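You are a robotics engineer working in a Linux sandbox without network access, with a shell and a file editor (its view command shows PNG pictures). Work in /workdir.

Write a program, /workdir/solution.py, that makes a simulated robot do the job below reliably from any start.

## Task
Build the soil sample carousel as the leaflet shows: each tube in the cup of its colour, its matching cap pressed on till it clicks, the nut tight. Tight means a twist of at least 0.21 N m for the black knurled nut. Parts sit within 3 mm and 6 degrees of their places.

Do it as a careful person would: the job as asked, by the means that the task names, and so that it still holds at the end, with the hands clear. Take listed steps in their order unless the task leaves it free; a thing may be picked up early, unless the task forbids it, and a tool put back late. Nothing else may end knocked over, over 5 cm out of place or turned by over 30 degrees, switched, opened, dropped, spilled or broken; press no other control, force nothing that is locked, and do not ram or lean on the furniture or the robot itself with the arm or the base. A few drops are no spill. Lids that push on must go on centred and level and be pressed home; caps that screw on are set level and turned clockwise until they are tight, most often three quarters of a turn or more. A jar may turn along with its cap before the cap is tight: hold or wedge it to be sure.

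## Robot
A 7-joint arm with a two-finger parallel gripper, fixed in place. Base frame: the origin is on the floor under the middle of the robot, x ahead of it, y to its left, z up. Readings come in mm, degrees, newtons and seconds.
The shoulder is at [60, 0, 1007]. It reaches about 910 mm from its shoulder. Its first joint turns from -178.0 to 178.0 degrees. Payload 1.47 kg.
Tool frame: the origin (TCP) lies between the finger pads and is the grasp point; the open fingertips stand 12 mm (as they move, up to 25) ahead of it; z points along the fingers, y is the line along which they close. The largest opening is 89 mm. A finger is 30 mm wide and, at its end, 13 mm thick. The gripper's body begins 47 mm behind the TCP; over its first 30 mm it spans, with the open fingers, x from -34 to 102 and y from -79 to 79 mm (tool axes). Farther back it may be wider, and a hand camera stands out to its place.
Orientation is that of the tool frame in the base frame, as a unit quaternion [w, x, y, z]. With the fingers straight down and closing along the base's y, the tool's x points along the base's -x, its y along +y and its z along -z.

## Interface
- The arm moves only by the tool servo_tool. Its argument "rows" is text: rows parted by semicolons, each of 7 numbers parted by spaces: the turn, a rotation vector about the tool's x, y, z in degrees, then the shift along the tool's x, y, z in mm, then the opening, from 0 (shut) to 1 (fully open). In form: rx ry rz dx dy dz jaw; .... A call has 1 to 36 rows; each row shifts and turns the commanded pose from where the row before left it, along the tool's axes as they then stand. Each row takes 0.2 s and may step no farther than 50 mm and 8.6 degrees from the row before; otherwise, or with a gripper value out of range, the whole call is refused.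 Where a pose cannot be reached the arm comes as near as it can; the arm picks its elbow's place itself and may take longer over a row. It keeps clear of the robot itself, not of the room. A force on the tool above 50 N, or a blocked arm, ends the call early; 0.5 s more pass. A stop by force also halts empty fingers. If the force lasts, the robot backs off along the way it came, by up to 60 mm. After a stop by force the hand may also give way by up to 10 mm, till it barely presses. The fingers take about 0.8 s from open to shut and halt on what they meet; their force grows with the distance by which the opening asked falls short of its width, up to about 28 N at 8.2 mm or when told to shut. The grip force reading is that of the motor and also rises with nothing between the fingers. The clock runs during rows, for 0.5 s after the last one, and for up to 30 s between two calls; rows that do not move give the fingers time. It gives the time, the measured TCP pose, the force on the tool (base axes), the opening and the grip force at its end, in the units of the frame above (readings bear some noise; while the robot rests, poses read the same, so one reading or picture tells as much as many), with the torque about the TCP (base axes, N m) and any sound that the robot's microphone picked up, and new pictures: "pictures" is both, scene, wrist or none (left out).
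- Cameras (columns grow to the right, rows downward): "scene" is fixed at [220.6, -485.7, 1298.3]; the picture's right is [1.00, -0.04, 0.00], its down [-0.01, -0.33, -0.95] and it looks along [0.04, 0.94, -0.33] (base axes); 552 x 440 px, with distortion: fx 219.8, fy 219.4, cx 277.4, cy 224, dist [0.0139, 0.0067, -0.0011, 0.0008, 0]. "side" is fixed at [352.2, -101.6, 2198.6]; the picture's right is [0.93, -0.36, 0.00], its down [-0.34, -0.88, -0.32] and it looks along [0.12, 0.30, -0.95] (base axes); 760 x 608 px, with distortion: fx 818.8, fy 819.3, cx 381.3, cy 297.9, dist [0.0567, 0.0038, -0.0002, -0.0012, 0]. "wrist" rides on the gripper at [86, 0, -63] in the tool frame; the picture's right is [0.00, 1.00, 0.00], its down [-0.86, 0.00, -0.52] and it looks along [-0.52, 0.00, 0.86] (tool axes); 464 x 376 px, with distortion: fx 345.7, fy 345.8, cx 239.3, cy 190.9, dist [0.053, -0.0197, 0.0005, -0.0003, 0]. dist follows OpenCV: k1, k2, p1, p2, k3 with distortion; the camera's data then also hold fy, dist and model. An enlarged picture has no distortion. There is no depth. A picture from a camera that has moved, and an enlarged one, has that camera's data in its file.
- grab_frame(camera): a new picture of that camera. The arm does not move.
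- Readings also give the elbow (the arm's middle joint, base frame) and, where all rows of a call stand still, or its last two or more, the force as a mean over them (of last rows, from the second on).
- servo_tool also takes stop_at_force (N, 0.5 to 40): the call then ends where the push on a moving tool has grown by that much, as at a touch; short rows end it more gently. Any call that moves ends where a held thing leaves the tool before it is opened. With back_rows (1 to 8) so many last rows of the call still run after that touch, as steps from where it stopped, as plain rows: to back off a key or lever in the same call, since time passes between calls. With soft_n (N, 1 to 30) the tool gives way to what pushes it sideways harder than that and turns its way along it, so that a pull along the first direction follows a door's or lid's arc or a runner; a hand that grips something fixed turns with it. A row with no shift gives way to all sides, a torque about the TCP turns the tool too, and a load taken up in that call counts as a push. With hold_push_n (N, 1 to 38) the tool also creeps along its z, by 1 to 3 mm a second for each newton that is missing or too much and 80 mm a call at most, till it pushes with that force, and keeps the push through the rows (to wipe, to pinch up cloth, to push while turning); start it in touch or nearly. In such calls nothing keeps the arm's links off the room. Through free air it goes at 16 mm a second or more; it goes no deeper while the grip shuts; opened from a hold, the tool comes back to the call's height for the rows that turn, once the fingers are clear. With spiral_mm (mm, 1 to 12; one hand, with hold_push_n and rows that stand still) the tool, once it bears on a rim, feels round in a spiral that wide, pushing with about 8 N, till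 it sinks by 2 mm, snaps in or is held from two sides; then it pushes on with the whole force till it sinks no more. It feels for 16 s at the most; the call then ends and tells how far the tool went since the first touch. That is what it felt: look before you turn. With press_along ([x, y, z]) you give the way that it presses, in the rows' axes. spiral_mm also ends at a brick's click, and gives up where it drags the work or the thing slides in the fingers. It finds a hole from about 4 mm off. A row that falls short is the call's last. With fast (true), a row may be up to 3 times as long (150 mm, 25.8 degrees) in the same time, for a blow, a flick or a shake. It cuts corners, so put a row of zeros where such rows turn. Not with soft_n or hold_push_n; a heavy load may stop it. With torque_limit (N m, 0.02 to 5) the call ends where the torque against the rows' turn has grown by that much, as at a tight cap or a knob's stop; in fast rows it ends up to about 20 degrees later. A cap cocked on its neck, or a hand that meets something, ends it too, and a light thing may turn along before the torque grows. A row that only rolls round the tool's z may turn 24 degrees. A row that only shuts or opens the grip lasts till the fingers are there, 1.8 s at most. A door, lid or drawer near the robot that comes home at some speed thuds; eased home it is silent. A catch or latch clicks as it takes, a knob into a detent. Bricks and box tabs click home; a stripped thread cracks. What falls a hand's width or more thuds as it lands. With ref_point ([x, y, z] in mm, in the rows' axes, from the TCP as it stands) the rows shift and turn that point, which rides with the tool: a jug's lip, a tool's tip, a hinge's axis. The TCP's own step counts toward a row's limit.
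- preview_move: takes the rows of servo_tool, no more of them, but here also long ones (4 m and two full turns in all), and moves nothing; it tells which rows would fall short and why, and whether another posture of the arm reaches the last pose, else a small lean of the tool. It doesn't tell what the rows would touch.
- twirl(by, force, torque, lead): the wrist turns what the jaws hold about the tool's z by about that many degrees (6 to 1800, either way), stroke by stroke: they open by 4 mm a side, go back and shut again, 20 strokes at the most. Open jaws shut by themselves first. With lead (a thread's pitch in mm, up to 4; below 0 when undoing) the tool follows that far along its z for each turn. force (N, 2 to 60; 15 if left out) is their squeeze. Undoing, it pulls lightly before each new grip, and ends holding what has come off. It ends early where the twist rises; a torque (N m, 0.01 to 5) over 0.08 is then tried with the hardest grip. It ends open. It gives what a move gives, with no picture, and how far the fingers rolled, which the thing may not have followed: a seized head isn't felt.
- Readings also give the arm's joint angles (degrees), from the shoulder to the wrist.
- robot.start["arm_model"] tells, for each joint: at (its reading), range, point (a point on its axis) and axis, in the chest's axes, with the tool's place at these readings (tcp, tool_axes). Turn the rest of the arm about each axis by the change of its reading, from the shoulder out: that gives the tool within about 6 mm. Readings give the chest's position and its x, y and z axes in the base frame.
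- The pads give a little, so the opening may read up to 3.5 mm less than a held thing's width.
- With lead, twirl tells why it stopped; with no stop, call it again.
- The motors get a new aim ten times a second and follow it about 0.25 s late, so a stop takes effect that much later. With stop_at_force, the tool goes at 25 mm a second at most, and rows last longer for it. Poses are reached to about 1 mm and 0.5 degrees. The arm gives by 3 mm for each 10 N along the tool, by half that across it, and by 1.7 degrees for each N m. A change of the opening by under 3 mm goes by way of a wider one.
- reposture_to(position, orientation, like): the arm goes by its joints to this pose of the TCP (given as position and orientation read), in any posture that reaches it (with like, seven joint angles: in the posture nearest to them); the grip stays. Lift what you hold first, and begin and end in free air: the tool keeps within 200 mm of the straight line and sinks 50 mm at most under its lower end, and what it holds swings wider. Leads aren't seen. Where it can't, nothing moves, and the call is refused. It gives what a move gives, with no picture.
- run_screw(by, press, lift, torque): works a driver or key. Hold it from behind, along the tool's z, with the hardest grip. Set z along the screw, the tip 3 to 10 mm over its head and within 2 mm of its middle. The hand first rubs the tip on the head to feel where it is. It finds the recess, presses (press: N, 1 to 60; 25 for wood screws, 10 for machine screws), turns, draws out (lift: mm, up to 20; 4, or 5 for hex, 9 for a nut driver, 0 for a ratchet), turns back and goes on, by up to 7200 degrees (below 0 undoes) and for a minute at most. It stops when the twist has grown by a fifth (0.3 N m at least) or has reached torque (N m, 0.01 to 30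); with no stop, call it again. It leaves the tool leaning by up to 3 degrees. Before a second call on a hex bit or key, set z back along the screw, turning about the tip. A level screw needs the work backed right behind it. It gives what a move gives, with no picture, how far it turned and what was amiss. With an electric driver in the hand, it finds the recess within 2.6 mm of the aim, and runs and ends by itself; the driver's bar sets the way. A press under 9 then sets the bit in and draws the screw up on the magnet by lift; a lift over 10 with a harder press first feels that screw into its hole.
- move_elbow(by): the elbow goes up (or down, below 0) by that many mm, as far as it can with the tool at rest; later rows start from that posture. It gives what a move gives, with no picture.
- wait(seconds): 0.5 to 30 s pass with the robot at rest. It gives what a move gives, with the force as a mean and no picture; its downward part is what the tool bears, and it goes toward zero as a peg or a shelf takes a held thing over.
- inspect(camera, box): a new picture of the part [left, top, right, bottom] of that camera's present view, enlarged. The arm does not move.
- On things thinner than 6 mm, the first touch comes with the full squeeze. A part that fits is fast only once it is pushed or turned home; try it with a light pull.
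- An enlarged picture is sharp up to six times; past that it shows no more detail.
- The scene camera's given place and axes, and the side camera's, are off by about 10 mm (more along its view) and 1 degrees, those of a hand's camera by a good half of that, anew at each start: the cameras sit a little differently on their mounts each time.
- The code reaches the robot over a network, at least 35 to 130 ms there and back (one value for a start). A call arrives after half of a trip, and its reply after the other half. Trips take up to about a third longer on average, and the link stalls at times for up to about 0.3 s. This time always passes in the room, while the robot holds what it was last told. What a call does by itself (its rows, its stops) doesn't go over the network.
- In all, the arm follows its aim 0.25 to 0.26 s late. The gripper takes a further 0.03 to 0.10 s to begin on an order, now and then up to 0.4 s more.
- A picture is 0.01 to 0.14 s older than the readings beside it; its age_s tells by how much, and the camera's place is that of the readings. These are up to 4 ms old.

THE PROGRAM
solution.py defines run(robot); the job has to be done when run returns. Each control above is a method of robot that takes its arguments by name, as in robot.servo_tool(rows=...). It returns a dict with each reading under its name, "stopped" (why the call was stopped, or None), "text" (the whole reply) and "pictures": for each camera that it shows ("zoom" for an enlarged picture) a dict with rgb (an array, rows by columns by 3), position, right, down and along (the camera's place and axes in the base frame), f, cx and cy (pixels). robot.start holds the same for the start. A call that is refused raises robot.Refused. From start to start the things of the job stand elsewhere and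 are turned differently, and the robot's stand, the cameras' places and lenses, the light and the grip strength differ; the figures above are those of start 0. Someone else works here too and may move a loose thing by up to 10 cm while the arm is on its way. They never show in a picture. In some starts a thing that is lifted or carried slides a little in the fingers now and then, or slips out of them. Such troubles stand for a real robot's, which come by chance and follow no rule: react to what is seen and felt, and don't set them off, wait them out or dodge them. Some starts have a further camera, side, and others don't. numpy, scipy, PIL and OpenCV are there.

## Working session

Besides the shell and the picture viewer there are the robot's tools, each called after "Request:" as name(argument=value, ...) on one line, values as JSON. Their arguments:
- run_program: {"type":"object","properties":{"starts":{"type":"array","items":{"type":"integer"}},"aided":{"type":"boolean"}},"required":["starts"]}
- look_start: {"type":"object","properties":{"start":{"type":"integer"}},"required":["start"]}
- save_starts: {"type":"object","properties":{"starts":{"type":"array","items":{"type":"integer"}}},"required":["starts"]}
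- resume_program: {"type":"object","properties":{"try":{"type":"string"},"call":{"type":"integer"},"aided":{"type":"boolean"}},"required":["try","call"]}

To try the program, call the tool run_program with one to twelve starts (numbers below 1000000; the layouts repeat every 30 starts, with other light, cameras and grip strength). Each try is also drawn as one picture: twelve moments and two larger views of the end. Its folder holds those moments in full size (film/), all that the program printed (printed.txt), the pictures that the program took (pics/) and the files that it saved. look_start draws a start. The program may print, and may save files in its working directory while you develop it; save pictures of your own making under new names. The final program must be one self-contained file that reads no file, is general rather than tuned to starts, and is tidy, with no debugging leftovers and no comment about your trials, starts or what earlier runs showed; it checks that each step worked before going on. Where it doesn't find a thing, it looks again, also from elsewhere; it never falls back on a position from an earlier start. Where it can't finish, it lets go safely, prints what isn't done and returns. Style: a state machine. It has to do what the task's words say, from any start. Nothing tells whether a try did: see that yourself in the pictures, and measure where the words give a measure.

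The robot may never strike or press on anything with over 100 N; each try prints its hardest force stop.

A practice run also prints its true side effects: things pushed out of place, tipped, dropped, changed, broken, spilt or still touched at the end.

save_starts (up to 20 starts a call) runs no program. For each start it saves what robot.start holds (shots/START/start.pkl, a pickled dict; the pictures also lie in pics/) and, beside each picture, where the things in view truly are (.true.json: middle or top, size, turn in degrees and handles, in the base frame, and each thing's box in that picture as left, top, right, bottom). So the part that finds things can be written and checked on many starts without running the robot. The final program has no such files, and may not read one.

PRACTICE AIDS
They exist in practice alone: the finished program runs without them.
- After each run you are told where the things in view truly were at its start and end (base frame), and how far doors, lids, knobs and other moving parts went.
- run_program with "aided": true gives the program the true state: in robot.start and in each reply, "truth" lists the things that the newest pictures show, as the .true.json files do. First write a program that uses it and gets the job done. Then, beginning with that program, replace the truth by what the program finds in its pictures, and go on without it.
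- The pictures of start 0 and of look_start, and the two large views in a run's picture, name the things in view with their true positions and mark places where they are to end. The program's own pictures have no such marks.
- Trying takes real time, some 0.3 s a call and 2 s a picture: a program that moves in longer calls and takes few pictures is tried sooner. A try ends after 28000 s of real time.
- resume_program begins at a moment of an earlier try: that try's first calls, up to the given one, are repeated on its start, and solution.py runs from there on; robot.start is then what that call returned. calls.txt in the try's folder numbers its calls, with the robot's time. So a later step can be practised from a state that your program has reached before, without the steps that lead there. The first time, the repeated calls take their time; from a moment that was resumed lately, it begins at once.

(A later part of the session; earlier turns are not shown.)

```bash
cd /workdir && cat dev/a_geom.py dev/b_arm.py dev/c_shapes.py
```

```text
"""Builds the soil sample carousel: a state machine over sight, planning and guarded moves.

Lengths are in mm, angles in degrees, forces in N, all in the base frame unless said otherwise.
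A hand pose is (x, y, z, heading, tilt): the fingers close along a level line, the hand camera
looks towards the heading, and a positive tilt points the fingers towards the heading too.
"""
from contextlib import suppress
from dataclasses import dataclass, field
from enum import Enum, auto
from functools import cached_property
from itertools import product

import cv2
import numpy as np
from scipy.ndimage import binary_fill_holes, gaussian_filter1d, label
from scipy.sparse.csgraph import connected_components
from scipy.spatial import cKDTree
from scipy.spatial.transform import Rotation

UP = np.array([0.0, 0.0, 1.0])


class Trouble(Exception):
    """A step did not work out; it may be tried again."""


class GiveUp(Exception):
    """The job cannot be finished."""


# ---------------------------------------------------------------------------------------------
# Geometry
# ---------------------------------------------------------------------------------------------

def norm(v):
    return np.sqrt(dot(v, v))


def unit(v):
    return v / np.maximum(norm(v), 1e-9)[..., None]


def dot(a, b):
    return np.einsum("...i,...i->...", a, b)


def wrap(angle):
    return (angle + 180.0) % 360.0 - 180.0


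def bearing(v):
    return np.degrees(np.arctan2(v[..., 1], v[..., 0]))


def towards(angle):
    """The level unit vector of a bearing."""
    a = np.radians(angle)
    return np.stack([np.cos(a), np.sin(a), np.zeros_like(a)], -1)


def turn(vector):
    return Rotation.from_rotvec(vector, degrees=True).as_matrix()


def frame(position=(0, 0, 0), rotation=np.eye(3)):
    """A 4 x 4 pose."""
    pose = np.eye(4)
    pose[:3, :3], pose[:3, 3] = rotation, position
    return pose


def upright(position, yaw=0.0):
    return frame(position, turn(UP * yaw))


def apply(pose, points):
    return points @ pose[:3, :3].T + pose[:3, 3]


def yaw_of(pose):
    return float(bearing(pose[:3, 0]))


def lean_of(pose):
    """The angle between a part's axis and the vertical."""
    return float(np.degrees(np.arccos(np.clip(pose[2, 2], -1, 1))))


def tool_axes(hand):
    """Rotation matrices of hand poses."""
    hand = np.asarray(hand, float)
    ahead, tilt = towards(hand[..., 3]), np.radians(hand[..., 4])[..., None]
    x = -ahead * np.cos(tilt) - UP * np.sin(tilt)
    z = ahead * np.sin(tilt) - UP * np.cos(tilt)
    return np.stack([x, np.cross(z, x), z], -1)


def tool_frame(hand):
    return frame(hand[:3], tool_axes(hand))


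def hand_of(pose):
    """The hand pose nearest to a tool frame."""
    heading = bearing(pose[:3, 1]) - 90.0
    tilt = np.degrees(np.arctan2(pose[:3, 2] @ towards(heading), -pose[2, 2]))
    return np.array([*pose[:3, 3], heading, tilt])


def levelled(pose):
    """A pose with its axis set exactly upright, level or upside down, whichever is nearest."""
    axis = pose[:3, 2]
    exact = UP * np.sign(axis[2]) if abs(axis[2]) > 0.7 else unit(axis * [1, 1, 0])
    return frame(pose[:3, 3], Rotation.align_vectors([exact], [axis])[0].as_matrix() @ pose[:3, :3])


def raised(hand, by):
    return np.asarray(hand, float) + np.array([0, 0, by, 0, 0.0])


def between(start, goal, step, angle=7.5):
    """Hand poses along the straight way, the start left out."""
    change = goal - start
    count = int(max(norm(change[:3]) / step, norm(change[3:]) / angle)) + 1
    return start + change * np.linspace(0, 1, count + 1)[1:, None]


# ---------------------------------------------------------------------------------------------
# The arm
# ---------------------------------------------------------------------------------------------

FULL_OPENING = 89.0
UPPER_ARM = (293.0, 52.5)       # along the link, and across it
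FOREARM = (342.5, 77.5)
WRIST = (247.0, 76.0)


def fingertip(opening):
    """How far the fingertips stand ahead of the TCP."""
    return float(np.interp(opening, [0, 26, 45, 65, 89], [24.4, 25.2, 23.6, 20.1, 12.0]))


def posture(hands, shoulder):
    """Joint angles with the elbow on top, the reach to spare, the wrist and the forearm's axis."""
    hands = np.asarray(hands, float)
    axes = tool_axes(hands)
    z = axes[..., 2]
    knuckle = hands[..., :3] - WRIST[0] * z - shoulder
    upper, fore = np.hypot(*UPPER_ARM), np.hypot(*FOREARM)
    forearm = unit(knuckle * [1, 1, 0])
    for _ in range(8):
        across = unit(forearm - z * dot(forearm, z)[..., None])
        wrist = knuckle - WRIST[1] * across
        span = np.clip(norm(wrist), 60.0, upper + fore - 1e-6)
        slope = np.arctan2(norm(wrist[..., :2]), wrist[..., 2])
        lower = (slope + np.arccos((fore ** 2 + span ** 2 - upper ** 2) / (2 * fore * span))
                 + np.arctan2(FOREARM[1], FOREARM[0]))
        forearm = towards(bearing(wrist)) * np.sin(lower)[..., None] + UP * np.cos(lower)[..., None]
    higher = (slope - np.arccos((upper ** 2 + span ** 2 - fore ** 2) / (2 * upper * span))
              - np.arctan2(UPPER_ARM[1], UPPER_ARM[0]))

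    def twist(a, b, axis):
        return np.arctan2(dot(np.cross(a, b), axis), dot(a, b))

    joints = np.stack([np.radians(bearing(wrist)), higher, 0 * higher, lower - higher,
                       twist(towards(bearing(wrist) + 90), np.cross(forearm, z), forearm),
                       np.arccos(np.clip(dot(forearm, z), -1, 1)),
                       twist(across, axes[..., 0], z)], -1)
    return np.degrees(joints), upper + fore - norm(wrist), wrist + shoulder, forearm


class Arm:
    """Moves the hand, and keeps track of its commanded pose and of what was heard."""

    def __init__(self, robot):
        self.robot, self.reply, self.heard = robot, robot.start, ""
        self.shoulder = (np.array(robot.start["chest position"])
                         + np.array(robot.start["arm_model"]["point"][1]))
        self.aim = self.measured
        self.jaw = min(self.opening / FULL_OPENING, 1.0)

    @property
    def measured(self):
        w, x, y, z = self.reply["orientation"]
        return frame(self.reply["position"], Rotation.from_quat([x, y, z, w]).as_matrix())

    @property
    def hand(self):
        return hand_of(self.aim)

    @property
    def opening(self):
        return self.reply["opening"]

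    def ease(self, hands):
        """How well hand poses lie within reach and joint ranges; below zero they do not."""
        joints, spare, wrist, _ = posture(hands, self.shoulder)
        return np.minimum.reduce([spare - 5, 155 - abs(joints[..., 6]), 140 - abs(joints[..., 4]),
                                  joints[..., 5] - 15, 155 - joints[..., 3],
                                  norm((wrist - self.shoulder)[..., :2]) - 170])

    def call(self, control, **arguments):
        self.reply = getattr(self.robot, control)(**arguments)
        self.heard += str(self.reply.get("heard") or "")
        return self.reply

    def settle(self):
        self.call("wait", seconds=0.5)

    def run_rows(self, rows, **guards):
        """Runs rows of turn and shift with the grip as it is; False if they ended early."""
        text = ";".join(" ".join("%.4f" % value for value in (*row, self.jaw)) for row in rows)
        reply = self.call("servo_tool", rows=text, **guards)
        return not reply["stopped"] and "out of reach" not in reply["text"]

    def follow(self, hands, **guards):
        """Goes through closely spaced hand poses; False if the move ended early."""
        for first in range(0, len(hands), 36):
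            poses = [self.aim, *map(tool_frame, hands[first:first + 36])]
            steps = [np.linalg.inv(before) @ after for before, after in zip(poses, poses[1:])]
            rows = [[*Rotation.from_matrix(step[:3, :3]).as_rotvec(degrees=True), *step[:3, 3]]
                    for step in steps]
            arrived = self.run_rows(rows, **guards)
            self.aim = poses[-1] if arrived else self.measured
            if not arrived:
                if "on the row's line" in self.reply["text"]:
                    way = unit(poses[-1][:3, 3] - poses[0][:3, 3])
                    self.aim = frame(poses[0][:3, 3] + way * dot(way, self.aim[:3, 3] - poses[0][:3, 3]),
                                     poses[-1][:3, :3])
                return False
        return True

    def line(self, goal, step=30.0, **guards):
        """Goes straight to a hand pose, turning the short way; False if it ended early."""
        start, goal = self.hand, np.array(goal, float)
        goal[3] = start[3] + wrap(goal[3] - start[3])
        return self.follow(between(start, goal, step), **guards)

    def feel(self, goal, force):
        """Goes gently towards a hand pose; True if it met nothing on the way."""
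        return self.line(goal, 4.0, stop_at_force=force)

    def press(self, force, turns=(0, 0, 0), **spiral):
        """Pushes down, turning about the vertical or feeling round in a spiral."""
        down = -self.aim[2, :3]
        self.run_rows([[*(angle * down), 0, 0, 0] for angle in turns], hold_push_n=force,
                      press_along=[float(v) for v in down], **spiral)
        self.aim = self.measured

    def swing(self, hand):
        """Goes by the joints to a pose in free air, with the elbow on top."""
        x, y, z, w = Rotation.from_matrix(tool_axes(hand)).as_quat()
        try:
            self.call("reposture_to", position=[float(v) for v in hand[:3]],
                      orientation=[float(v) for v in (w, x, y, z)],
                      like=[float(v) for v in posture(hand, self.shoulder)[0]])
        except self.robot.Refused:
            return False
        self.aim = self.measured if self.reply["stopped"] else tool_frame(hand)
        return not self.reply["stopped"]

    def set_opening(self, width):
        self.jaw = float(np.clip(width / FULL_OPENING, 0, 1))
        self.run_rows([[0] * 6])


# ---------------------------------------------------------------------------------------------
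# What the kit looks like. A part's z runs up its axis from its foot, its x points at its mark.
# ---------------------------------------------------------------------------------------------

SEATS = {"yellow": -18.0, "green": 54.0, "blue": 126.0, "purple": 198.0, "red": 270.0}
SEAT_RADIUS = 46.0
SPINDLE_TIP = 183.1
BASE_PLATE = 6.0
STANDING, LYING, INVERTED = 0.0, 90.0, 180.0

# Against the table's colour: hue, its spread, and the least saturation that counts in full.
HUES = {"red": (0, 13, 0.2), "orange": (24, 9, 0.5), "brass": (38, 9, 0.3), "yellow": (47, 9, 0.2),
        "green": (137, 30, 0.15), "blue": (223, 14, 0.22), "purple": (272, 22, 0.15),
        "grey": (227, 28, 0.08)}
COLOURS = [*HUES, "black"]


def around(radius, z, count, centre=(0, 0)):
    """Points of a level circle, and their outward directions."""
    outward = towards(np.arange(count) * 360.0 / count)
    return outward * radius + [*centre, z], outward


def seat_centre(colour):
    return SEAT_RADIUS * towards(SEATS[colour])[:2]


@dataclass
class Shape:
    """The bodies, edges and colours of a thing, and where it is gripped."""

    radius: float
    height: float
    colour: str = None
    grip_width: float = 0.0
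    grip_depth: float = 0.0
    flange: float = 0.0
    symmetry: int = 0               # like sectors, told apart by the mark; 0 for a round thing
    postures: tuple = (STANDING,)
    mark: np.ndarray = None         # points on the mark
    mark_sign: float = -1.0         # whether the mark is darker or lighter than its ground
    bodies: np.ndarray = field(default_factory=lambda: np.zeros((0, 6)))    # x y inner outer z z
    edges: np.ndarray = field(default_factory=lambda: np.zeros((0, 7)))     # point, tangent, flank
    dabs: np.ndarray = field(default_factory=lambda: np.zeros((0, 8)))      # point, normal, colour, shows
    hull: np.ndarray = field(default_factory=lambda: np.zeros((0, 3)))

    def middle(self, poses):
        return poses[..., :3, 3] + poses[..., :3, 2] * self.height / 2

    def add_edges(self, points, tangents, flank=0.0):
        rows = np.c_[points, np.broadcast_to(tangents, points.shape), np.full(len(points), flank)]
        self.edges = np.vstack([self.edges, rows])

    def circle(self, radius, z, centre=(0, 0)):
        points, outward = around(radius, z, int(np.clip(2.5 * radius, 16, 72)), centre)
        self.add_edges(points, np.cross(UP, outward))

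    def line(self, start, end, flank=0.0):
        start, end = np.array(start, float), np.array(end, float)
        count = int(np.clip(norm(end - start) / 2.5, 2, 24))
        self.add_edges(start + np.outer((np.arange(count) + 0.5) / count, end - start),
                       unit(end - start), flank)

    def flanks(self, radius, bottom, top):
        """The outline of a cylinder's side, which moves with the eye."""
        for side in (radius, -radius):
            self.line((0, 0, bottom + 1), (0, 0, top - 1), side)

    def body(self, inner, outer, bottom, top, centre=(0, 0)):
        self.bodies = np.vstack([self.bodies, [*centre, inner, outer, bottom, top]])
        for z in np.linspace(bottom, top, int((top - bottom) / 8) + 2):
            self.hull = np.vstack([self.hull, around(outer, z, int(outer) + 2, centre)[0]])

    def paint(self, points, normals, colour=None, shows=True):
        """Where a colour must show, or must not."""
        rows = np.c_[points, unit(np.broadcast_to(normals, points.shape) * 1.0),
                     np.tile([COLOURS.index(colour or self.colour), shows], (len(points), 1))]
        self.dabs = np.vstack([self.dabs, rows])

    def paint_puck(self, inner, bottom):
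        """Paints a squat round part all over, and the ground about it in any other colour."""
        face = max(inner + 3, self.radius - 5)
        self.paint(around(face, self.height, 8)[0], UP)
        self.paint(around(face, bottom, 8)[0], -UP)
        self.paint(*around(self.radius, (bottom + self.height) / 2, 8))
        for z, way in ((bottom - 2, -UP), (self.height + 2, UP)):
            points, outward = around(self.radius + 4, z, 10)
            self.paint(points, 0.4 * UP - outward * way[2], shows=False)

    def hub(self):
        """The hub of a plate or of the star, with its mark."""
        self.body(6.45, 12, 0, self.height)
        self.circle(12, self.height)
        self.circle(6.3, self.height)
        self.flanks(12, self.flange + 1, self.height)
        self.mark = np.array([[x, 0, self.height] for x in (7.5, 8.5, 9.5)])


def base_shape():
    shape = Shape(99, SPINDLE_TIP, symmetry=4)
    for side in (0, 90, 180, 270):
        out, along = towards(side), towards(side + 90)
        shape.line(69.6 * out - 68 * along + 5.9 * UP, 69.6 * out + 68 * along + 5.9 * UP)
        shape.line(28.5 * out - 23 * along + 48.5 * UP, 28.5 * out + 23 * along + 48.5 * UP)
        shape.body(0, 8, 6, 48.7, 21 * (out + along)[:2])
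    shape.hull = np.vstack([shape.hull, shape.edges[:, :3]])
    shape.body(0, 28.3, 6, 48.7)
    shape.body(0, 6, 48.7, 164.5)
    shape.body(0, 3, 164.5, SPINDLE_TIP)
    shape.circle(19.3, 51.4)
    shape.circle(3, SPINDLE_TIP)
    shape.flanks(4, 167, SPINDLE_TIP - 1)
    shape.mark = np.array([[x, 0, 51.4] for x in (9.0, 11.0, 13.0, 15.0, 17.0)])
    return shape


def collar_shape():
    shape = Shape(14, 9, "brass", 28, 6.5, postures=(STANDING, LYING))
    shape.body(6.5, 14, 0, 9)
    for z, rim in ((0, 0.7), (9, 8.3)):
        shape.circle(14, rim)
        shape.circle(6.8, z)
    shape.flanks(14, 0, 9)
    shape.paint_puck(6.5, 0)
    return shape


def cup_plate_shape():
    shape = Shape(64, 44, "purple", 24, 14, flange=11.5, symmetry=1)
    shape.body(0, 64, 0, 4.3)
    shape.circle(64, 4.0)
    shape.hub()
    for colour in SEATS:
        centre = seat_centre(colour)
        shape.body(13.75, 17, 4.3, 10.8, centre)
        shape.circle(16.9, 11.3, centre)
        shape.circle(17, 4.3, centre)
        shape.circle(13.75, 4.8, centre)
        shape.paint(around(15.4, 10.8, 8, centre)[0], UP, colour)
        shape.paint(np.array([[*centre, 4.3]]), UP, colour, shows=False)
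    return shape


def guide_plate_shape():
    shape = Shape(65, 42, "grey", 24, 17, flange=5, symmetry=5, mark_sign=1.0)
    shape.body(60, 65, 0, 5)
    shape.body(0, 32, 0, 5)
    shape.circle(65, 5.4)
    shape.circle(65, 0)
    shape.hub()
    for colour, angle in SEATS.items():
        centre = seat_centre(colour)
        shape.body(13.8, 19, 0, 5, centre)
        shape.body(0, 14, 0, 5, 48 * towards(angle + 36)[:2])
        shape.circle(13.75, 5.4, centre)
        shape.circle(13.75, 0.4, centre)
        shape.paint(np.array([r * towards(angle + a) + 5 * UP
                              for r, a in ((25, 0), (40, 36), (58, 24), (58, 48))]), UP)
        shape.paint(around(6, 2, 3, centre)[0], UP, shows=False)
    shape.paint(around(72, 3, 15)[0], UP, shows=False)
    return shape


def tube_shape(colour):
    shape = Shape(13, 75, colour, 26, 20, postures=(STANDING, LYING, INVERTED))
    shape.body(11.5, 13, 0, 75)
    shape.body(0, 13, 0, 2)
    for z in (12, 36, 48, 64):
        shape.circle(13, z)
    shape.circle(12.7, 75)
    shape.circle(11.4, 75)
    shape.flanks(13, 11, 75)
    for z in (16, 24, 32, 52, 60):
        shape.paint(*around(13, z, 10))
    for z in (6, 41, 44, 70):
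        shape.paint(*around(13, z, 10), shows=False)
    return shape


def cap_shape(colour):
    shape = Shape(16, 14.3, colour, 32, 11.3, postures=(STANDING, LYING, INVERTED))
    shape.body(13.2, 15.6, 0, 14.3)
    shape.body(0, 15.4, 8, 14.3)
    shape.circle(15.85, 0)
    shape.circle(15.35, 14.3)
    shape.circle(13.2, 0)
    shape.flanks(15.8, 0, 14.3)
    shape.paint_puck(0, 0)
    shape.paint(around(4, 14.3, 4)[0], UP)
    return shape


def star_shape():
    shape = Shape(54, 20, "orange", 24, 13.5, flange=5, symmetry=5)
    shape.body(0, 20, 0, 5)
    shape.hub()
    for angle in SEATS.values():
        out, along = towards(angle), towards(angle + 90)
        for side in (8 * along, -8 * along):
            shape.line(20 * out + side + 5 * UP, 46 * out + side + 5 * UP)
        outward = towards(angle + np.arange(-75, 76, 25))
        shape.add_edges(46 * out + 8 * outward + 5 * UP, np.cross(UP, outward))
        for radius in (26, 36, 46):
            shape.body(0, 7.8, 0, 5, radius * out[:2])
        shape.paint(np.outer((20, 30, 40, 50), out) + 5 * UP, UP)
        shape.paint(np.array([r * towards(angle + a) + 3 * UP
                              for r, a in ((34, 36), (46, 20), (46, 52), (61, 0))]), UP, shows=False)
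    return shape


def nut_shape():
    shape = Shape(16, 20, "black", 32, 12, postures=(STANDING, LYING, INVERTED))
    shape.body(4.3, 15.6, 6.8, 19.6)
    shape.body(4.3, 9, 0, 6.5)
    for radius, z in ((15.5, 19.5), (15.6, 6.8), (4.2, 20), (9, 0), (4.3, 0)):
        shape.circle(radius, z)
    shape.flanks(15.8, 6.5, 20)
    shape.paint_puck(4.3, 6.5)
    return shape


@dataclass(eq=False)
class Thing:
    """A part of the kit, or its base."""

    name: str
    shape: Shape
    seat: np.ndarray = None         # its place in the frame of the base
    pose: np.ndarray = None         # None while it is lost
    last_seen: np.ndarray = None    # where to look first once it is lost
    handy_at: np.ndarray = None     # a pose at which it can wait for its turn
    fitted: bool = False
    searches: int = 0
    failures: int = 0
    trips: int = 0
    failed_grasps: list = field(default_factory=list)
    shunned: list = field(default_factory=list)     # centres and radii of spots not to be used

    @property
    def kind(self):
        return self.name.split()[-1]

    @property
    def on_spindle(self):
        return not self.seat[:2, 3].any()

    @property
    def entry(self):
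        """How far above its place the part is well clear of all that it goes over or into."""
        return {"cap": 50.0, "tube": 66.0}.get(self.kind, SPINDLE_TIP + 15 - self.seat[2, 3])

    def lose(self, point=None):
        self.last_seen = self.shape.middle(self.pose) if point is None else point
        self.pose, self.fitted, self.searches = None, False, 0


def make_parts():
    """The parts in the order of the leaflet."""
    return [Thing("collar", collar_shape(), upright((0, 0, 51.7))),
            Thing("cup plate", cup_plate_shape(), upright((0, 0, 60.9))),
            Thing("guide plate", guide_plate_shape(), upright((0, 0, 105.0))),
            *(Thing(f"{c} tube", tube_shape(c), upright((*seat_centre(c), 64.9))) for c in SEATS),
            *(Thing(f"{c} cap", cap_shape(c), upright((*seat_centre(c), 132.2))) for c in SEATS),
            Thing("star", star_shape(), upright((0, 0, 147.3))),
            Thing("nut", nut_shape(), upright((0, 0, 167.3)))]
```

```bash
cd /workdir && cat dev/d_sight.py
```

```text
# ---------------------------------------------------------------------------------------------
# Sight
# ---------------------------------------------------------------------------------------------

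CLEAR = 32


def finger_boxes(opening):
    """The boxes of the finger on the side of +y: lowest and highest corner in the tool frame."""
    y, tip = opening / 2, fingertip(opening)
    return np.array([[[-15, y, tip - 38], [15, y + 7, tip]],
                     [[-8, y, tip - 50], [8, y + 13, tip]],
                     [[-12, y + 2, tip - 75], [12, y + 24, tip - 36]],
                     [[-12, y + 2, tip - 80], [12, y + 40, tip - 52]]])


class Camera:
    """The hand camera: where it sits on the tool, and how it renders the table's colour."""

    def __init__(self, picture, tool):
        axes = np.array([picture["right"], picture["down"], picture["along"]]).T
        self.mount = np.linalg.inv(tool) @ frame(picture["position"], Rotation.from_matrix(axes).as_matrix())
        self.box = [0, 0, picture["rgb"].shape[1], picture["rgb"].shape[0]]
        self.ground = np.ones(3)

    def hand_at(self, eye, heading, tilt):
        """The hand pose that puts the camera at a point."""
        hand = np.array([0, 0, 0, heading, tilt], float)
        hand[:3] = eye - tool_axes(hand) @ self.mount[:3, 3]
        return hand

    def hand_facing(self, point, distance, heading, tilt):
        along = tool_axes([0, 0, 0, heading, tilt]) @ self.mount[:3, 2]
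        return self.hand_at(point - distance * along, heading, tilt)


class View:
    """An undistorted picture of the hand camera, with the pose of the tool that took it."""

    def __init__(self, picture, camera, tool, opening):
        self.rgb, self.camera, self.tool, self.opening = picture["rgb"], camera, tool, opening
        self.focal, self.centre = picture["f"], np.array([picture["cx"], picture["cy"]])
        self.size = np.array(self.rgb.shape[1::-1])
        self.tones = np.sqrt(self.rgb.astype(np.float32))
        smooth = cv2.GaussianBlur(self.tones, (0, 0), 0.8)
        x, y = (cv2.Sobel(smooth, -1, *way) / 8 for way in ((1, 0), (0, 1)))
        self.faintest = max(0.07, 4 * float(np.median(norm(x[::4, ::4]))))
        doubled = np.stack([dot(x, x) - dot(y, y), 2 * dot(x, y)], -1)
        strength = dot(x, x) + dot(y, y) + (3 * self.faintest) ** 2
        self.directions = cv2.GaussianBlur(doubled / strength[..., None], (0, 0), 1.4)

    @property
    def pose(self):
        return self.tool @ self.camera.mount

    @property
    def eye(self):
        return self.pose[:3, 3]

    def project(self, points):
        """The pixels of points, and whether they lie in the picture."""
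        pose = self.pose
        x, y, depth = np.moveaxis((points - pose[:3, 3]) @ pose[:3, :3], -1, 0)
        scale = self.focal / np.maximum(depth, 1.0)
        u, v = x * scale + self.centre[0], y * scale + self.centre[1]
        inside = (u > 2) & (v > 2) & (u < self.size[0] - 3) & (v < self.size[1] - 3) & (depth > 20)
        return np.stack([u, v], -1), inside

    def rays(self, pixels):
        local = np.concatenate([(pixels - self.centre) / self.focal, np.ones_like(pixels[..., :1])], -1)
        return local @ self.pose[:3, :3].T

    def read(self, image, points, *layers):
        """What an image of this view holds at points, and whether they lie in it."""
        pixels, inside = self.project(points)
        pixels = np.rint(pixels * inside[..., None]).astype(int)
        return image[(pixels[..., 1], pixels[..., 0], *layers)], inside

    @cached_property
    def colours(self):
        """How strongly each pixel shows each colour; it counts in full from CLEAR on."""
        relative = np.float32(cv2.GaussianBlur(self.rgb, (0, 0), 0.7) / self.camera.ground)
        hue, saturation, value = cv2.split(cv2.cvtColor(relative, cv2.COLOR_RGB2HSV))
        layers = [saturation / least * (abs(wrap(hue - middle)) < spread) * (value > 0.2)
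                  for middle, spread, least in HUES.values()]
        layers[COLOURS.index("grey")] *= (value < 0.95) & (saturation < 0.3)
        layers.append((0.62 - value) / 0.17 * (saturation < 0.35))
        return np.uint8(np.clip(CLEAR * np.stack(layers, -1), 0, 255))

    def behind_fingers(self, points, margin=0.8):
        to_tool, hidden = np.linalg.inv(self.tool), np.zeros(len(points), bool)
        for mirror in ([1, 1, 1], [1, -1, 1]):
            eye = self.camera.mount[:3, 3] * mirror
            way = apply(to_tool, points) * mirror - eye + 1e-9
            for low, high in finger_boxes(self.opening):
                crossings = np.sort([(low - margin - eye) / way, (high + margin - eye) / way], axis=0)
                hidden |= crossings[0].max(1) < np.minimum(crossings[1].min(1), 1.0)
        return hidden

    def shows(self, points, things):
        """Which points lie in the picture, hidden neither by fingers nor by (shape, pose) pairs."""
        seen = self.project(points)[1] & ~self.behind_fingers(points)
        return seen & ~behind(points, self.eye, things)


def behind(points, eye, things):
    """Which points are hidden from an eye by the bodies of (shape, pose) pairs."""
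    hidden, skin = np.zeros(len(points), bool), 0.25
    rays = unit(points - eye)
    for shape, pose in things:
        middle = shape.middle(pose) - eye
        if not (dot(middle, middle) - (rays @ middle) ** 2 < shape.radius ** 2 + shape.height ** 2 / 4).any():
            continue
        to_part = np.linalg.inv(pose)
        local = apply(to_part, points)
        way = apply(to_part, eye) - local + 1e-9
        x, y, inner, outer, bottom, top = shape.bodies.T[:, :, None]
        enter, leave = np.sort([(bottom + skin - local[:, 2]) / way[:, 2],
                                (top - skin - local[:, 2]) / way[:, 2]], axis=0).clip(0, 1)
        x, y = local[:, 0] - x, local[:, 1] - y
        nearest = np.clip(-(x * way[:, 0] + y * way[:, 1]) / dot(way[:, :2], way[:, :2]), enter, leave)
        first, least, last = (np.hypot(x + t * way[:, 0], y + t * way[:, 1]) for t in (enter, nearest, leave))
        hidden |= ((leave > enter) & (least < outer - skin)
                   & (np.maximum(first, last) > inner + skin)).any(0)
    return hidden


def placed(poses, points, shifted=True):
    """Points, or directions, of a part at one pose or at many."""
    turned = points @ np.swapaxes(poses[..., :3, :3], -1, -2)
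    return turned + poses[..., None, :3, 3] if shifted else turned


def outline(edges, poses, eye):
    """The points and tangents of a shape's edges as an eye sees them."""
    points, tangents = placed(poses, edges[:, :3]), placed(poses, edges[:, 3:6], shifted=False)
    sideways = np.cross(tangents, eye - points)
    distance = np.maximum(norm(sideways), 20.0)[..., None]
    sideways, radius = unit(sideways), edges[:, 6:]
    lean = radius / distance
    return points + radius * (sideways * np.sqrt(1 - lean ** 2) + np.cross(sideways, tangents) * lean), tangents


def picture_normals(view, points, tangents):
    along = unit(view.project(points + 0.1 * tangents)[0] - view.project(points)[0])
    return along, np.stack([-along[..., 1], along[..., 0]], -1)


def match_edges(shape, pose, view, others, reach):
    """Seeks the shape's visible edges in a picture, up to reach mm from where they should be.

    Gives the indices of the edges sought, whether each was found, and the plane through the eye
    that it was found in, as a normal in the camera's axes.
    """
    points, tangents = outline(shape.edges, pose, view.eye)
    sought = np.flatnonzero(view.shows(points, [(shape, pose), *others]))
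    if len(sought) < 8:
        return sought[:0], np.zeros(0, bool), np.zeros((0, 3))
    pixels = view.project(points[sought])[0]
    along, across = picture_normals(view, points[sought], tangents[sought])
    reach = max(1.5, reach * view.focal / norm(pose[:3, 3] - view.eye))
    steps = np.arange(-reach - 3, reach + 3.1, 0.5)
    profiles = 0
    for aside in (-1.5, 0, 1.5):
        at = (pixels + aside * along)[:, None] + steps[:, None] * across[:, None]
        profiles = profiles + cv2.remap(view.tones, at.astype(np.float32), None, cv2.INTER_LINEAR,
                                        borderMode=cv2.BORDER_REPLICATE) / 3
    slope = 2 * norm(gaussian_filter1d(profiles, 1.3, axis=1, order=1))
    before, here, after = slope[:, :-2], slope[:, 1:-1], slope[:, 2:]
    offsets = steps[1:-1] + 0.25 * (before - after) / np.minimum(before - 2 * here + after, -1e-9)
    peaks = (here >= before) & (here > after) & (here > view.faintest) & (abs(offsets) < reach)
    merit = peaks * here / (here + 0.5) * np.exp(-np.minimum(offsets / reach, 2).clip(-2) ** 2)
    best = np.arange(len(sought)), merit.argmax(1)
    found = pixels + np.where(peaks[best], offsets[best], 0)[:, None] * across
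    planes = unit(np.cross(view.rays(found), view.rays(found + along))) @ view.pose[:3, :3]
    return sought, peaks[best], planes


def misfit(shape, pose, view, match):
    """For the edges found: their points, planes, distances from these, and the noise to expect."""
    sought, found, planes = match
    points = outline(shape.edges[sought[found]], pose, view.eye)[0]
    planes, rays = planes[found] @ view.pose[:3, :3].T, points - view.eye
    return points, planes, dot(planes, rays), np.hypot(0.15, 0.4 * norm(rays) / view.focal)


def moved(pose, change, axes, pivot):
    """A pose shifted along axes and turned about them at a pivot."""
    rotation = turn(axes @ change[3:])
    return frame(pivot + axes @ change[:3] - rotation @ pivot, rotation) @ pose


def adjust(shape, guess, views, slack, others=(), axes=np.eye(3), reaches=(4, 2, 1, 0.7),
           calibrate=False, starts=None):
    """Fits a shape's edges to pictures; slack tells how far it may shift and turn, along axes.

    With calibrate, the camera's mount is fitted too; starts then gives for each view the pose
    at which that view by itself shows the shape.
    """
    camera, pivot = views[0].camera, shape.middle(guess)
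    slack = np.r_[slack, np.array([20, 20, 20, 2, 2, 2]) * calibrate]
    mount, change, pose = camera.mount, np.zeros(12), guess
    for reach in reaches:
        matches = [match_edges(shape, start, view, others, reach)
                   for view, start in zip(views, starts or [pose] * len(views))]
        for step in range(6 if starts else 3):
            normal, target = np.eye(12), -change
            for view, match in zip(views, matches):
                points, planes, gaps, noise = misfit(shape, pose, view, match)
                own = view.pose[:3, :3]
                rows = slack * np.c_[planes @ axes, np.radians(np.cross(points - pivot, planes)) @ axes,
                                     -planes @ own, -np.radians(np.cross(points - view.eye, planes)) @ own]
                scale = np.maximum(noise, 20 / 2.5 ** step if starts else reach / 3)
                weights = 0.1 / noise ** 2 / (1 + (gaps / scale) ** 2)
                normal, target = normal + rows.T @ (rows * weights[:, None]), target - rows.T @ (gaps * weights)
            change = change + np.linalg.solve(normal, target)
            pose = moved(guess, (change * slack)[:6], axes, pivot)
            camera.mount = mount @ frame((change * slack)[6:9], turn((change * slack)[9:]))
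        starts = None
    return pose


def colour_support(shape, poses, view, visible=True):
    """How well the colours agree at one pose or at many, from 0 to 1, and how many dabs tell."""
    points, normals = placed(poses, shape.dabs[:, :3]), placed(poses, shape.dabs[:, 3:6], shifted=False)
    strength, inside = view.read(view.colours, points, shape.dabs[:, 6].astype(int))
    counts = inside & visible & (dot(normals, unit(view.eye - points)) > 0.15)
    must, must_not = counts & (shape.dabs[:, 7] > 0), counts & (shape.dabs[:, 7] == 0)

    def mean(values, where):
        return (values * where).sum(-1) / (where.sum(-1) + 0.3)

    usual = np.maximum(mean(strength, must), CLEAR)[..., None]
    right = mean(np.minimum(strength / CLEAR, 1), must)
    wrong = mean(np.clip(2 * strength / usual - 0.6, 0, 1), must_not)
    return right * (1 - wrong), must.sum(-1)


def edge_support(shape, poses, view):
    """How well edges of the right direction lie near the shape's at many poses, and how many tell."""
    points, tangents = outline(shape.edges[::len(shape.edges) // 70 + 1], poses, view.eye)
    doubled, inside = view.read(view.directions, points)
    x, y = np.moveaxis(picture_normals(view, points, tangents)[1], -1, 0)
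    agreement = inside * (doubled[..., 0] * (x * x - y * y) + doubled[..., 1] * 2 * x * y)
    return agreement.sum(-1) / (inside.sum(-1) + 1), inside.sum(-1)


@dataclass
class Sighting:
    """A pose, and how well the pictures bear it out."""

    pose: np.ndarray
    edges: float        # share of the visible edges that are there
    colour: float
    count: int          # edges sought
    mark: float = 9.0   # how clearly the mark tells the turn

    @property
    def good(self):
        return self.count >= 20 and self.edges > 0.5 and self.colour > 0.5

    @property
    def absent(self):
        return self.count >= 40 and self.edges < 0.5 and self.colour < 0.4

    @property
    def merit(self):
        return self.edges + self.colour

    @property
    def tally(self):
        """Like merit, but it grows with the number of edges that the pose explains."""
        return (self.edges - 0.45) * self.count * self.colour


def judge(shape, pose, views, others=()):
    sought, there, agreement, dabs = 0, 0, 0.0, 0
    for view in views:
        match = match_edges(shape, pose, view, others, 1.0)
        _, _, gaps, noise = misfit(shape, pose, view, match)
        sought, there = sought + len(match[0]), there + (abs(gaps) < 0.3 + 1.5 * noise).sum()
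        if shape.colour:
            visible = view.shows(apply(pose, shape.dabs[:, :3]), [(shape, pose), *others])
            share, count = colour_support(shape, pose, view, visible)
            agreement, dabs = agreement + share * count, dabs + count
    return Sighting(pose, there / max(sought, 1), agreement / dabs if dabs else 1.0, sought)


def turn_to_mark(shape, pose, views, others=()):
    """Of the like turns of a part, the one that has its mark in place; and how clear that is."""
    turns = [pose @ upright((0, 0, 0), 360.0 * k / shape.symmetry) for k in range(shape.symmetry)]
    contrasts = []
    for option in turns:
        samples = [np.zeros(1)]
        for view in views:
            rows = [apply(option, shape.mark + [0, y, 0]) for y in (0, -3, 3)]
            on, *beside = (view.read(view.tones, row)[0].mean(-1) for row in rows)
            clear = np.all([view.shows(row, [(shape, option), *others]) for row in rows], axis=0)
            samples.append(np.min(shape.mark_sign * (on - np.array(beside)), axis=0)[clear])
        contrasts.append(np.concatenate(samples).mean())
    order = np.argsort(contrasts)
    return turns[order[-1]], contrasts[order[-1]] - max(contrasts[order[-2]], 0)


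def resting_poses(shape, posture, centres):
    """The poses of a part in a posture about each of some centres, at all turns that differ."""
    sector = 360.0 if posture == LYING else 360.0 / shape.symmetry if shape.symmetry else 1.0
    step = 15.0 if posture == LYING else 6.0 if shape.symmetry == 4 else 9.0
    turns = Rotation.from_euler("yz", [[posture, yaw] for yaw in np.arange(0, sector, step)],
                                degrees=True).as_matrix()
    poses = np.tile(np.eye(4), (len(centres), len(turns), 1, 1))
    poses[..., :3, :3] = turns
    poses[..., :3, 3] = centres[:, None] - turns[:, :, 2] * shape.height / 2
    return poses.reshape(-1, 4, 4)


def coloured_places(shape, view, level):
    """Points at a level which the picture shows near to a patch that may be the part."""
    def distance_to(mask):
        return cv2.distanceTransform(np.uint8(~mask), cv2.DIST_L2, 3).clip(0, 1e4) * pixel

    pixel = (view.eye[2] - level) / max(-view.pose[2, 2], 0.5) / view.focal
    coloured = view.colours[..., COLOURS.index(shape.colour)] > 0.8 * CLEAR
    small = shape.radius < 30
    too_wide = distance_to(distance_to(~coloured) > 30) < 36
    near = distance_to(distance_to(~coloured | too_wide) > 2) < (40 if shape.symmetry == 1 else 12)
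    step = max((3.0 if small else 5.0) / pixel, 1.0)
    pixels = np.mgrid[0:view.size[0] - 1:step, 0:view.size[1] - 1:step].reshape(2, -1).T
    rays = view.rays(pixels[near[pixels[:, 1].astype(int), pixels[:, 0].astype(int)]])
    rays = rays[unit(rays)[:, 2] < -0.5]
    points = view.eye + rays * (level - view.eye[2]) / rays[:, 2:]
    return points[~view.behind_fingers(points, 3.0)]


def pooled(measure, shape, poses, views, doubt):
    """A measure of support at many poses, as a mean over the views that see each."""
    total, weight = np.zeros(len(poses)), np.full(len(poses), float(doubt))
    for view in views:
        seen = np.flatnonzero(view.project(shape.middle(poses))[1])
        for some in np.array_split(seen, len(seen) // 2000 + 1):
            share, count = measure(shape, poses[some], view)
            total[some] += share * count
            weight[some] += count
    return total / weight


def best_poses(shape, poses, views, count):
    """The few poses, well apart, that some pictures support best, each with its merit."""
    merit = 3 * pooled(edge_support, shape, poses, views, 25)
    if shape.colour:
        merit += pooled(colour_support, shape, poses, views, 5)
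    best = []
    while len(best) < count and merit.max(initial=0) > 0:
        best.append((merit.max(), poses[merit.argmax()]))
        near = norm(shape.middle(poses) - shape.middle(best[-1][1])) < 15
        merit[near & (abs(poses[:, 2, 2] - best[-1][1][2, 2]) < 0.5)] = 0
    return best


def posture_of(pose):
    return 90.0 * round(lean_of(pose) / 90)


def resting_slack(pose, height=3.0):
    lean = 8.0 * (3 < lean_of(pose) < 177)
    return np.array([8, 8, height, lean, lean, 10])


def depth_points(first, second):
    """Points, in the first camera's frame, of all that shows edges in two pictures side by side."""
    baseline = second.eye - first.eye
    down = unit(np.cross(first.pose[:3, 2], baseline))
    axes = np.stack([unit(baseline), down, np.cross(unit(baseline), down)], 1)
    lens = np.array([[first.focal, 0, first.centre[0]], [0, first.focal, first.centre[1]], [0, 0, 1]])
    span = 112
    pair = [cv2.warpPerspective(view.rgb, lens @ axes.T @ view.pose[:3, :3] @ np.linalg.inv(lens),
                                tuple(map(int, view.size)), borderMode=cv2.BORDER_REPLICATE)
            for view in (first, second)]
    matcher = cv2.StereoSGBM_create(0, span, 5, P1=300, P2=1500, disp12MaxDiff=1, uniquenessRatio=15,
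                                    speckleWindowSize=60, speckleRange=1)
    shift = matcher.compute(*(np.pad(image, ((0, 0), (span, 0), (0, 0))) for image in pair))[:, span:] / 16
    tones = cv2.GaussianBlur(np.sqrt(pair[0].astype(np.float32)), (0, 0), 1)
    along, across = (norm(cv2.Sobel(tones, -1, *way) / 8) for way in ((1, 0), (0, 1)))
    telling = (along > 2 * first.faintest) & (along > 0.35 * across)
    v, u = np.nonzero(telling & (shift > 8) & (np.arange(first.size[0]) > shift + 2))
    local = np.c_[u - first.centre[0], v - first.centre[1], np.full(len(u), first.focal)]
    points = first.eye + (local * norm(baseline) / shift[v, u, None]) @ axes.T
    clear = ~first.behind_fingers(points, 4.0) & ~second.behind_fingers(points, 4.0)
    return apply(np.linalg.inv(first.pose), points[clear])
```

```bash
cd /workdir && cat dev/e_scene.py
```

```text
# ---------------------------------------------------------------------------------------------
# The scene: where the things are, as far as the pictures tell
# ---------------------------------------------------------------------------------------------

CELL = 8.0


def showing(views, point):
    return [view for view in views if view.project(point)[1]]


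def seated(shape, pose, place):
    """Whether a part is where it belongs."""
    turned = abs(wrap(yaw_of(pose) - yaw_of(place))) * (shape.symmetry > 0)
    off = shape.middle(pose) - shape.middle(place)
    return norm(off[:2]) < 3.5 and abs(off[2]) < 2 and turned < 5 and lean_of(pose) < 5


class Scene:
    def __init__(self, shoulder):
        self.shoulder = shoulder
        self.base = Thing("base", base_shape())
        self.parts = make_parts()
        self.clutter = np.zeros((0, 3))     # points of the things that are no part of the kit
        self.floor_space = np.zeros((0, 3))  # x, y and the distance to where the bare table ends

    @property
    def table(self):
        return self.base.pose[2, 3]

    @property
    def spindle(self):
        return self.base.pose[:2, 3]

    @property
    def loose(self):
        return [part for part in self.parts if not part.fitted]

    def named(self, name):
        return next(part for part in self.parts if part.name == name)

    def socket(self, part):
        """The part that a tube goes into, or that a cap goes onto."""
        return self.named("guide plate" if part.kind == "tube" else f"{part.shape.colour} tube")

    def place_of(self, part):
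        return self.base.pose @ part.seat

    def others(self, *left_out):
        return [(thing.shape, thing.pose) for thing in (self.base, *self.parts)
                if thing.pose is not None and thing not in left_out]

    def obstacles(self, *left_out):
        return np.vstack([self.clutter, *(apply(pose, shape.hull) for shape, pose in self.others(*left_out))])

    def carousel(self, before=None):
        """Points of the carousel as it will be in the end, or when it is a part's turn."""
        parts = self.parts[:self.parts.index(before)] if before else self.parts
        return np.vstack([apply(self.base.pose, self.base.shape.hull),
                          *(apply(self.place_of(part), part.shape.hull) for part in parts)])

    def over_base(self, points):
        return abs(apply(np.linalg.inv(self.base.pose), points)[..., :2]).max(-1) < 76

    def over_place(self, part):
        """Whether a part stands on the axis of its place."""
        off = part.shape.middle(part.pose) - part.shape.middle(self.place_of(part))
        return norm(off[:2]) < 4 and off[2] > -3 and lean_of(part.pose) < 8

    def find_base(self, views, cloud):
        """Seeks the base under whatever stands about as high as its motor."""
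        shape = self.base.shape
        cloud = cloud[norm(cloud[:, :2] - self.shoulder[:2]) > 250]
        counts, levels = np.histogram(cloud[:, 2], self.shoulder[2] + np.arange(-500, 0, 2.0))
        level = levels[gaussian_filter1d(counts * 1.0, 2).argmax()]
        tops = np.unique(np.rint(cloud[abs(cloud[:, 2] - level - 42) < 12, :2] / 6), axis=0) * 6
        grid = self.shoulder[:2] + np.mgrid[-720:721:5, -720:721:5].reshape(2, -1).T
        grid = grid[cKDTree(tops).query_ball_point(grid, 40, return_length=True) > 20]
        feet = np.c_[grid, np.full(len(grid), level - 6)]
        candidates = []
        for view in views:
            poses = resting_poses(shape, STANDING, feet[view.project(feet)[1]] + UP * shape.height / 2)
            candidates += [(merit, pose, view) for merit, pose in best_poses(shape, poses, [view], 2)]
        sightings = [judge(shape, adjust(shape, pose, [view], resting_slack(pose, 8)), [view])
                     for _, pose, view in sorted(candidates, key=lambda candidate: -candidate[0])[:6]]
        best = max(sightings, key=lambda sighting: sighting.tally, default=None)
        self.base.pose = best.pose if best and best.good else None

    def base_in(self, view):
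        """Where one picture shows the base, were the camera mounted as it is taken to be."""
        shape, pose = self.base.shape, self.base.pose
        shifts = np.mgrid[-30:31:3, -30:31:3, -12:13:6].reshape(3, -1).T
        poses = np.tile(pose, (len(shifts), 1, 1))
        poses[:, :3, 3] += shifts
        start = poses[pooled(edge_support, shape, poses, [view], 25).argmax()]
        return adjust(shape, start, [view], (8, 8, 8, 1, 1, 3))

    def calibrate(self, views):
        """Fits the base and the camera's mount to pictures from many sides; gives the support."""
        shape = self.base.shape
        pairs = [(view, self.base_in(view)) for view in views]
        pairs = [(view, pose) for view, pose in pairs if judge(shape, pose, [view]).good]
        if len(pairs) < 6:
            return Sighting(self.base.pose, 0, 0, 0)
        views, starts = map(list, zip(*pairs))
        pose = adjust(shape, self.base.pose, views, (20, 20, 20, 0, 0, 5), calibrate=True, starts=starts,
                      reaches=(1, 1.5, 1, 0.7, 0.7))
        sighting = judge(shape, pose, views)
        self.base.pose, sighting.mark = turn_to_mark(shape, pose, views)
        return sighting

    def learn_ground(self, views):
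        """Takes the table's colour, about the base, as the measure of all colours."""
        ring = np.vstack([around(r, self.table, 90, self.spindle)[0] for r in range(110, 230, 15)])
        samples = np.vstack([view.read(view.rgb, ring)[0][view.shows(ring, [])] for view in views]) * 1.0
        pale = samples[np.ptp(samples, axis=1) < 0.35 * samples.max(1)]
        views[0].camera.ground = np.median(pale / pale.mean(1, keepdims=True), axis=0) * np.median(pale)

    def sight(self, part, guess, views):
        """Fits a part that rests somewhere, and settles which end of it is which."""
        shape, others = part.shape, self.others(part)
        views = showing(views, shape.middle(guess))
        if not views:
            return Sighting(guess, 0, 0, 0)

        def fit(start, reaches):
            middle = shape.middle(start)
            above = middle[2] - shape.height / 2 - self.table
            above -= BASE_PLATE * (above > BASE_PLATE / 2 and self.over_base(middle))
            flat = abs(start[2, 2]) > 0.998 and above < 3
            start = levelled(frame(-above * UP) @ start) if flat else start
            pose = adjust(shape, start, views, resting_slack(start, 0 if flat else 3), others, reaches=reaches)
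            return judge(shape, pose, views, others)

        sighting = fit(guess, (4, 3, 2, 1, 0.7))
        if sighting.edges < 0.7 and sighting.colour > 0.6:
            pose = adjust(shape, sighting.pose, views, (8, 8, 4, 8, 8, 10), others, reaches=(6, 4, 3, 2))
            loose = fit(pose, (1.5, 1, 0.7))
            if loose.edges > sighting.edges + 0.1 and apply(loose.pose, shape.hull)[:, 2].min() > self.table - 3:
                sighting = loose
        if INVERTED in shape.postures and sighting.merit > 1:
            flipped = sighting.pose @ frame(UP * shape.bodies[0, 4:].sum(), np.diag([1.0, -1, -1]))
            sighting = max(sighting, fit(flipped, (1.5, 1)), key=lambda option: option.tally)
        if part.kind == "collar" and lean_of(sighting.pose) > 90:
            sighting.pose = sighting.pose @ frame(UP * shape.height, np.diag([1.0, -1, -1]))
        if shape.symmetry > 1 and sighting.good:
            sighting.pose, sighting.mark = turn_to_mark(shape, sighting.pose, views, others)
        return sighting

    def vacant(self, part, poses):
        """The poses of a part that no other part is known to take."""
        taken = cKDTree(np.vstack([self.shoulder, *(apply(pose, shape.hull)
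                                                    for shape, pose in self.others(part, self.base))]))
        for share in (0.15, 0.5):
            core = poses[:, :3, 3] + share * part.shape.height * poses[:, :3, 2]
            poses = poses[taken.query(core, distance_upper_bound=9)[0] > 9]
        return poses

    def resting(self, part, views, postures, levels=(0, BASE_PLATE)):
        """Poses at rest on some levels that have the part's colours in one of the pictures."""
        shape, found = part.shape, [np.zeros((0, 4, 4))]
        for view, level, posture in product(views[::1 + (len(views) > 8)], levels, postures):
            rest = shape.radius if posture == LYING else shape.height / 2
            places = coloured_places(shape, view, self.table + level + rest + 2)
            places = places[norm(places[:, :2] - self.shoulder[:2]) < 950]
            places = places[self.over_base(places)] if level == BASE_PLATE else places
            poses = self.vacant(part, resting_poses(shape, posture, places))
            colour = pooled(colour_support, shape, poses, [view], 1)
            found.append(poses[np.argsort(-colour)[:min(250, (colour > 0.2).sum())]])
        return np.concatenate(found)

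    def guesses(self, part, views):
        """Sets of poses at which a part may be, the likeliest first."""
        shape = part.shape
        yield self.resting(part, views, (STANDING, LYING) if part.kind == "tube" else (STANDING,))
        if part is self.loose[0]:
            heights = np.arange(0, SPINDLE_TIP - part.seat[2, 3], 3.0)
            yield resting_poses(shape, STANDING, shape.middle(self.place_of(part)) + np.outer(heights, UP))
        if part.kind != "tube" and LYING in shape.postures:
            yield self.resting(part, views, (LYING,))
        yield self.resting(part, views, shape.postures[:2], (20, 35, 50, 110, 140))

    def find(self, part, views):
        """Seeks a lost part all over some pictures."""
        best = Sighting(None, 0, 0, 0)
        for poses in self.guesses(part, views):
            for _, pose in best_poses(part.shape, poses, views, 3):
                sighting = self.sight(part, pose, views)
                best = sighting if sighting.good and sighting.merit > best.merit else best
                if best.merit > 1.7:
                    break
            if best.merit > 1.45:
                break
        if best.good:
            part.pose = best.pose
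            self.clutter = self.clutter[cKDTree(apply(part.pose, part.shape.hull)).query(self.clutter)[0] > 12]

    def review(self, views):
        """Gives up for lost the parts that some pictures should show and do not."""
        covered = self.named("star").fitted
        for part in self.parts:
            if part.pose is not None and not (part.fitted and (part.on_spindle or covered)):
                seen = showing(views, part.shape.middle(part.pose))
                if judge(part.shape, part.pose, seen, self.others(part)).absent:
                    print(f"the {part.name} is no longer where it was")
                    part.lose()

    def map_clutter(self, cloud):
        """Keeps, of the points above the table, the solid clumps that are no part of the kit."""
        cloud = cloud[(cloud[:, 2] > self.table + 6) & (norm(cloud[:, :2] - self.shoulder[:2]) < 1150)]
        cloud = cloud[~self.over_base(cloud)]
        cloud = cloud[cKDTree(self.obstacles()[len(self.clutter):]).query(cloud)[0] > 12]
        cells, which, counts = np.unique(np.rint(cloud / CELL), axis=0, return_inverse=True, return_counts=True)
        points = np.stack([np.bincount(which.ravel(), axis) for axis in cloud.T], 1) / counts[:, None]
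        points = points[counts >= 4]
        tree = cKDTree(points)
        _, clumps = connected_components(tree.sparse_distance_matrix(tree, 2 * CELL))
        self.clutter = points[np.bincount(clumps)[clumps] >= 20]

    def map_table(self, views):
        """Finds how far the table reaches about each point of it."""
        steps = np.arange(-900, 901, CELL)
        grid = np.stack(np.meshgrid(self.shoulder[0] + steps, self.shoulder[1] + steps, [self.table]), -1)
        points = grid.reshape(-1, 3)
        seen, pale = np.zeros((2, len(points)))
        for view in views:
            colour, inside = view.read(cv2.GaussianBlur(view.rgb, (0, 0), 1.5) / view.camera.ground, points)
            inside[inside] = view.shows(points[inside], self.others())
            seen += inside
            pale += inside & (np.ptp(colour, axis=1) < 0.15 * colour.max(1)) & (colour.mean(1) > 0.5)
        bare = (pale >= 2) & (pale > 0.75 * seen)
        bare |= cKDTree(self.obstacles()[len(self.clutter):, :2]).query(points[:, :2])[0] < CELL
        bare = binary_fill_holes(bare.reshape(grid.shape[:2]))
        room = CELL * cv2.distanceTransform(np.uint8(bare), cv2.DIST_L2, 5)
        regions = label(room > 2 * CELL)[0].ravel()
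        on_table = regions == regions[norm(points[:, :2] - self.spindle).argmin()]
        self.floor_space = np.c_[points[:, :2], room.ravel()][on_table]
```

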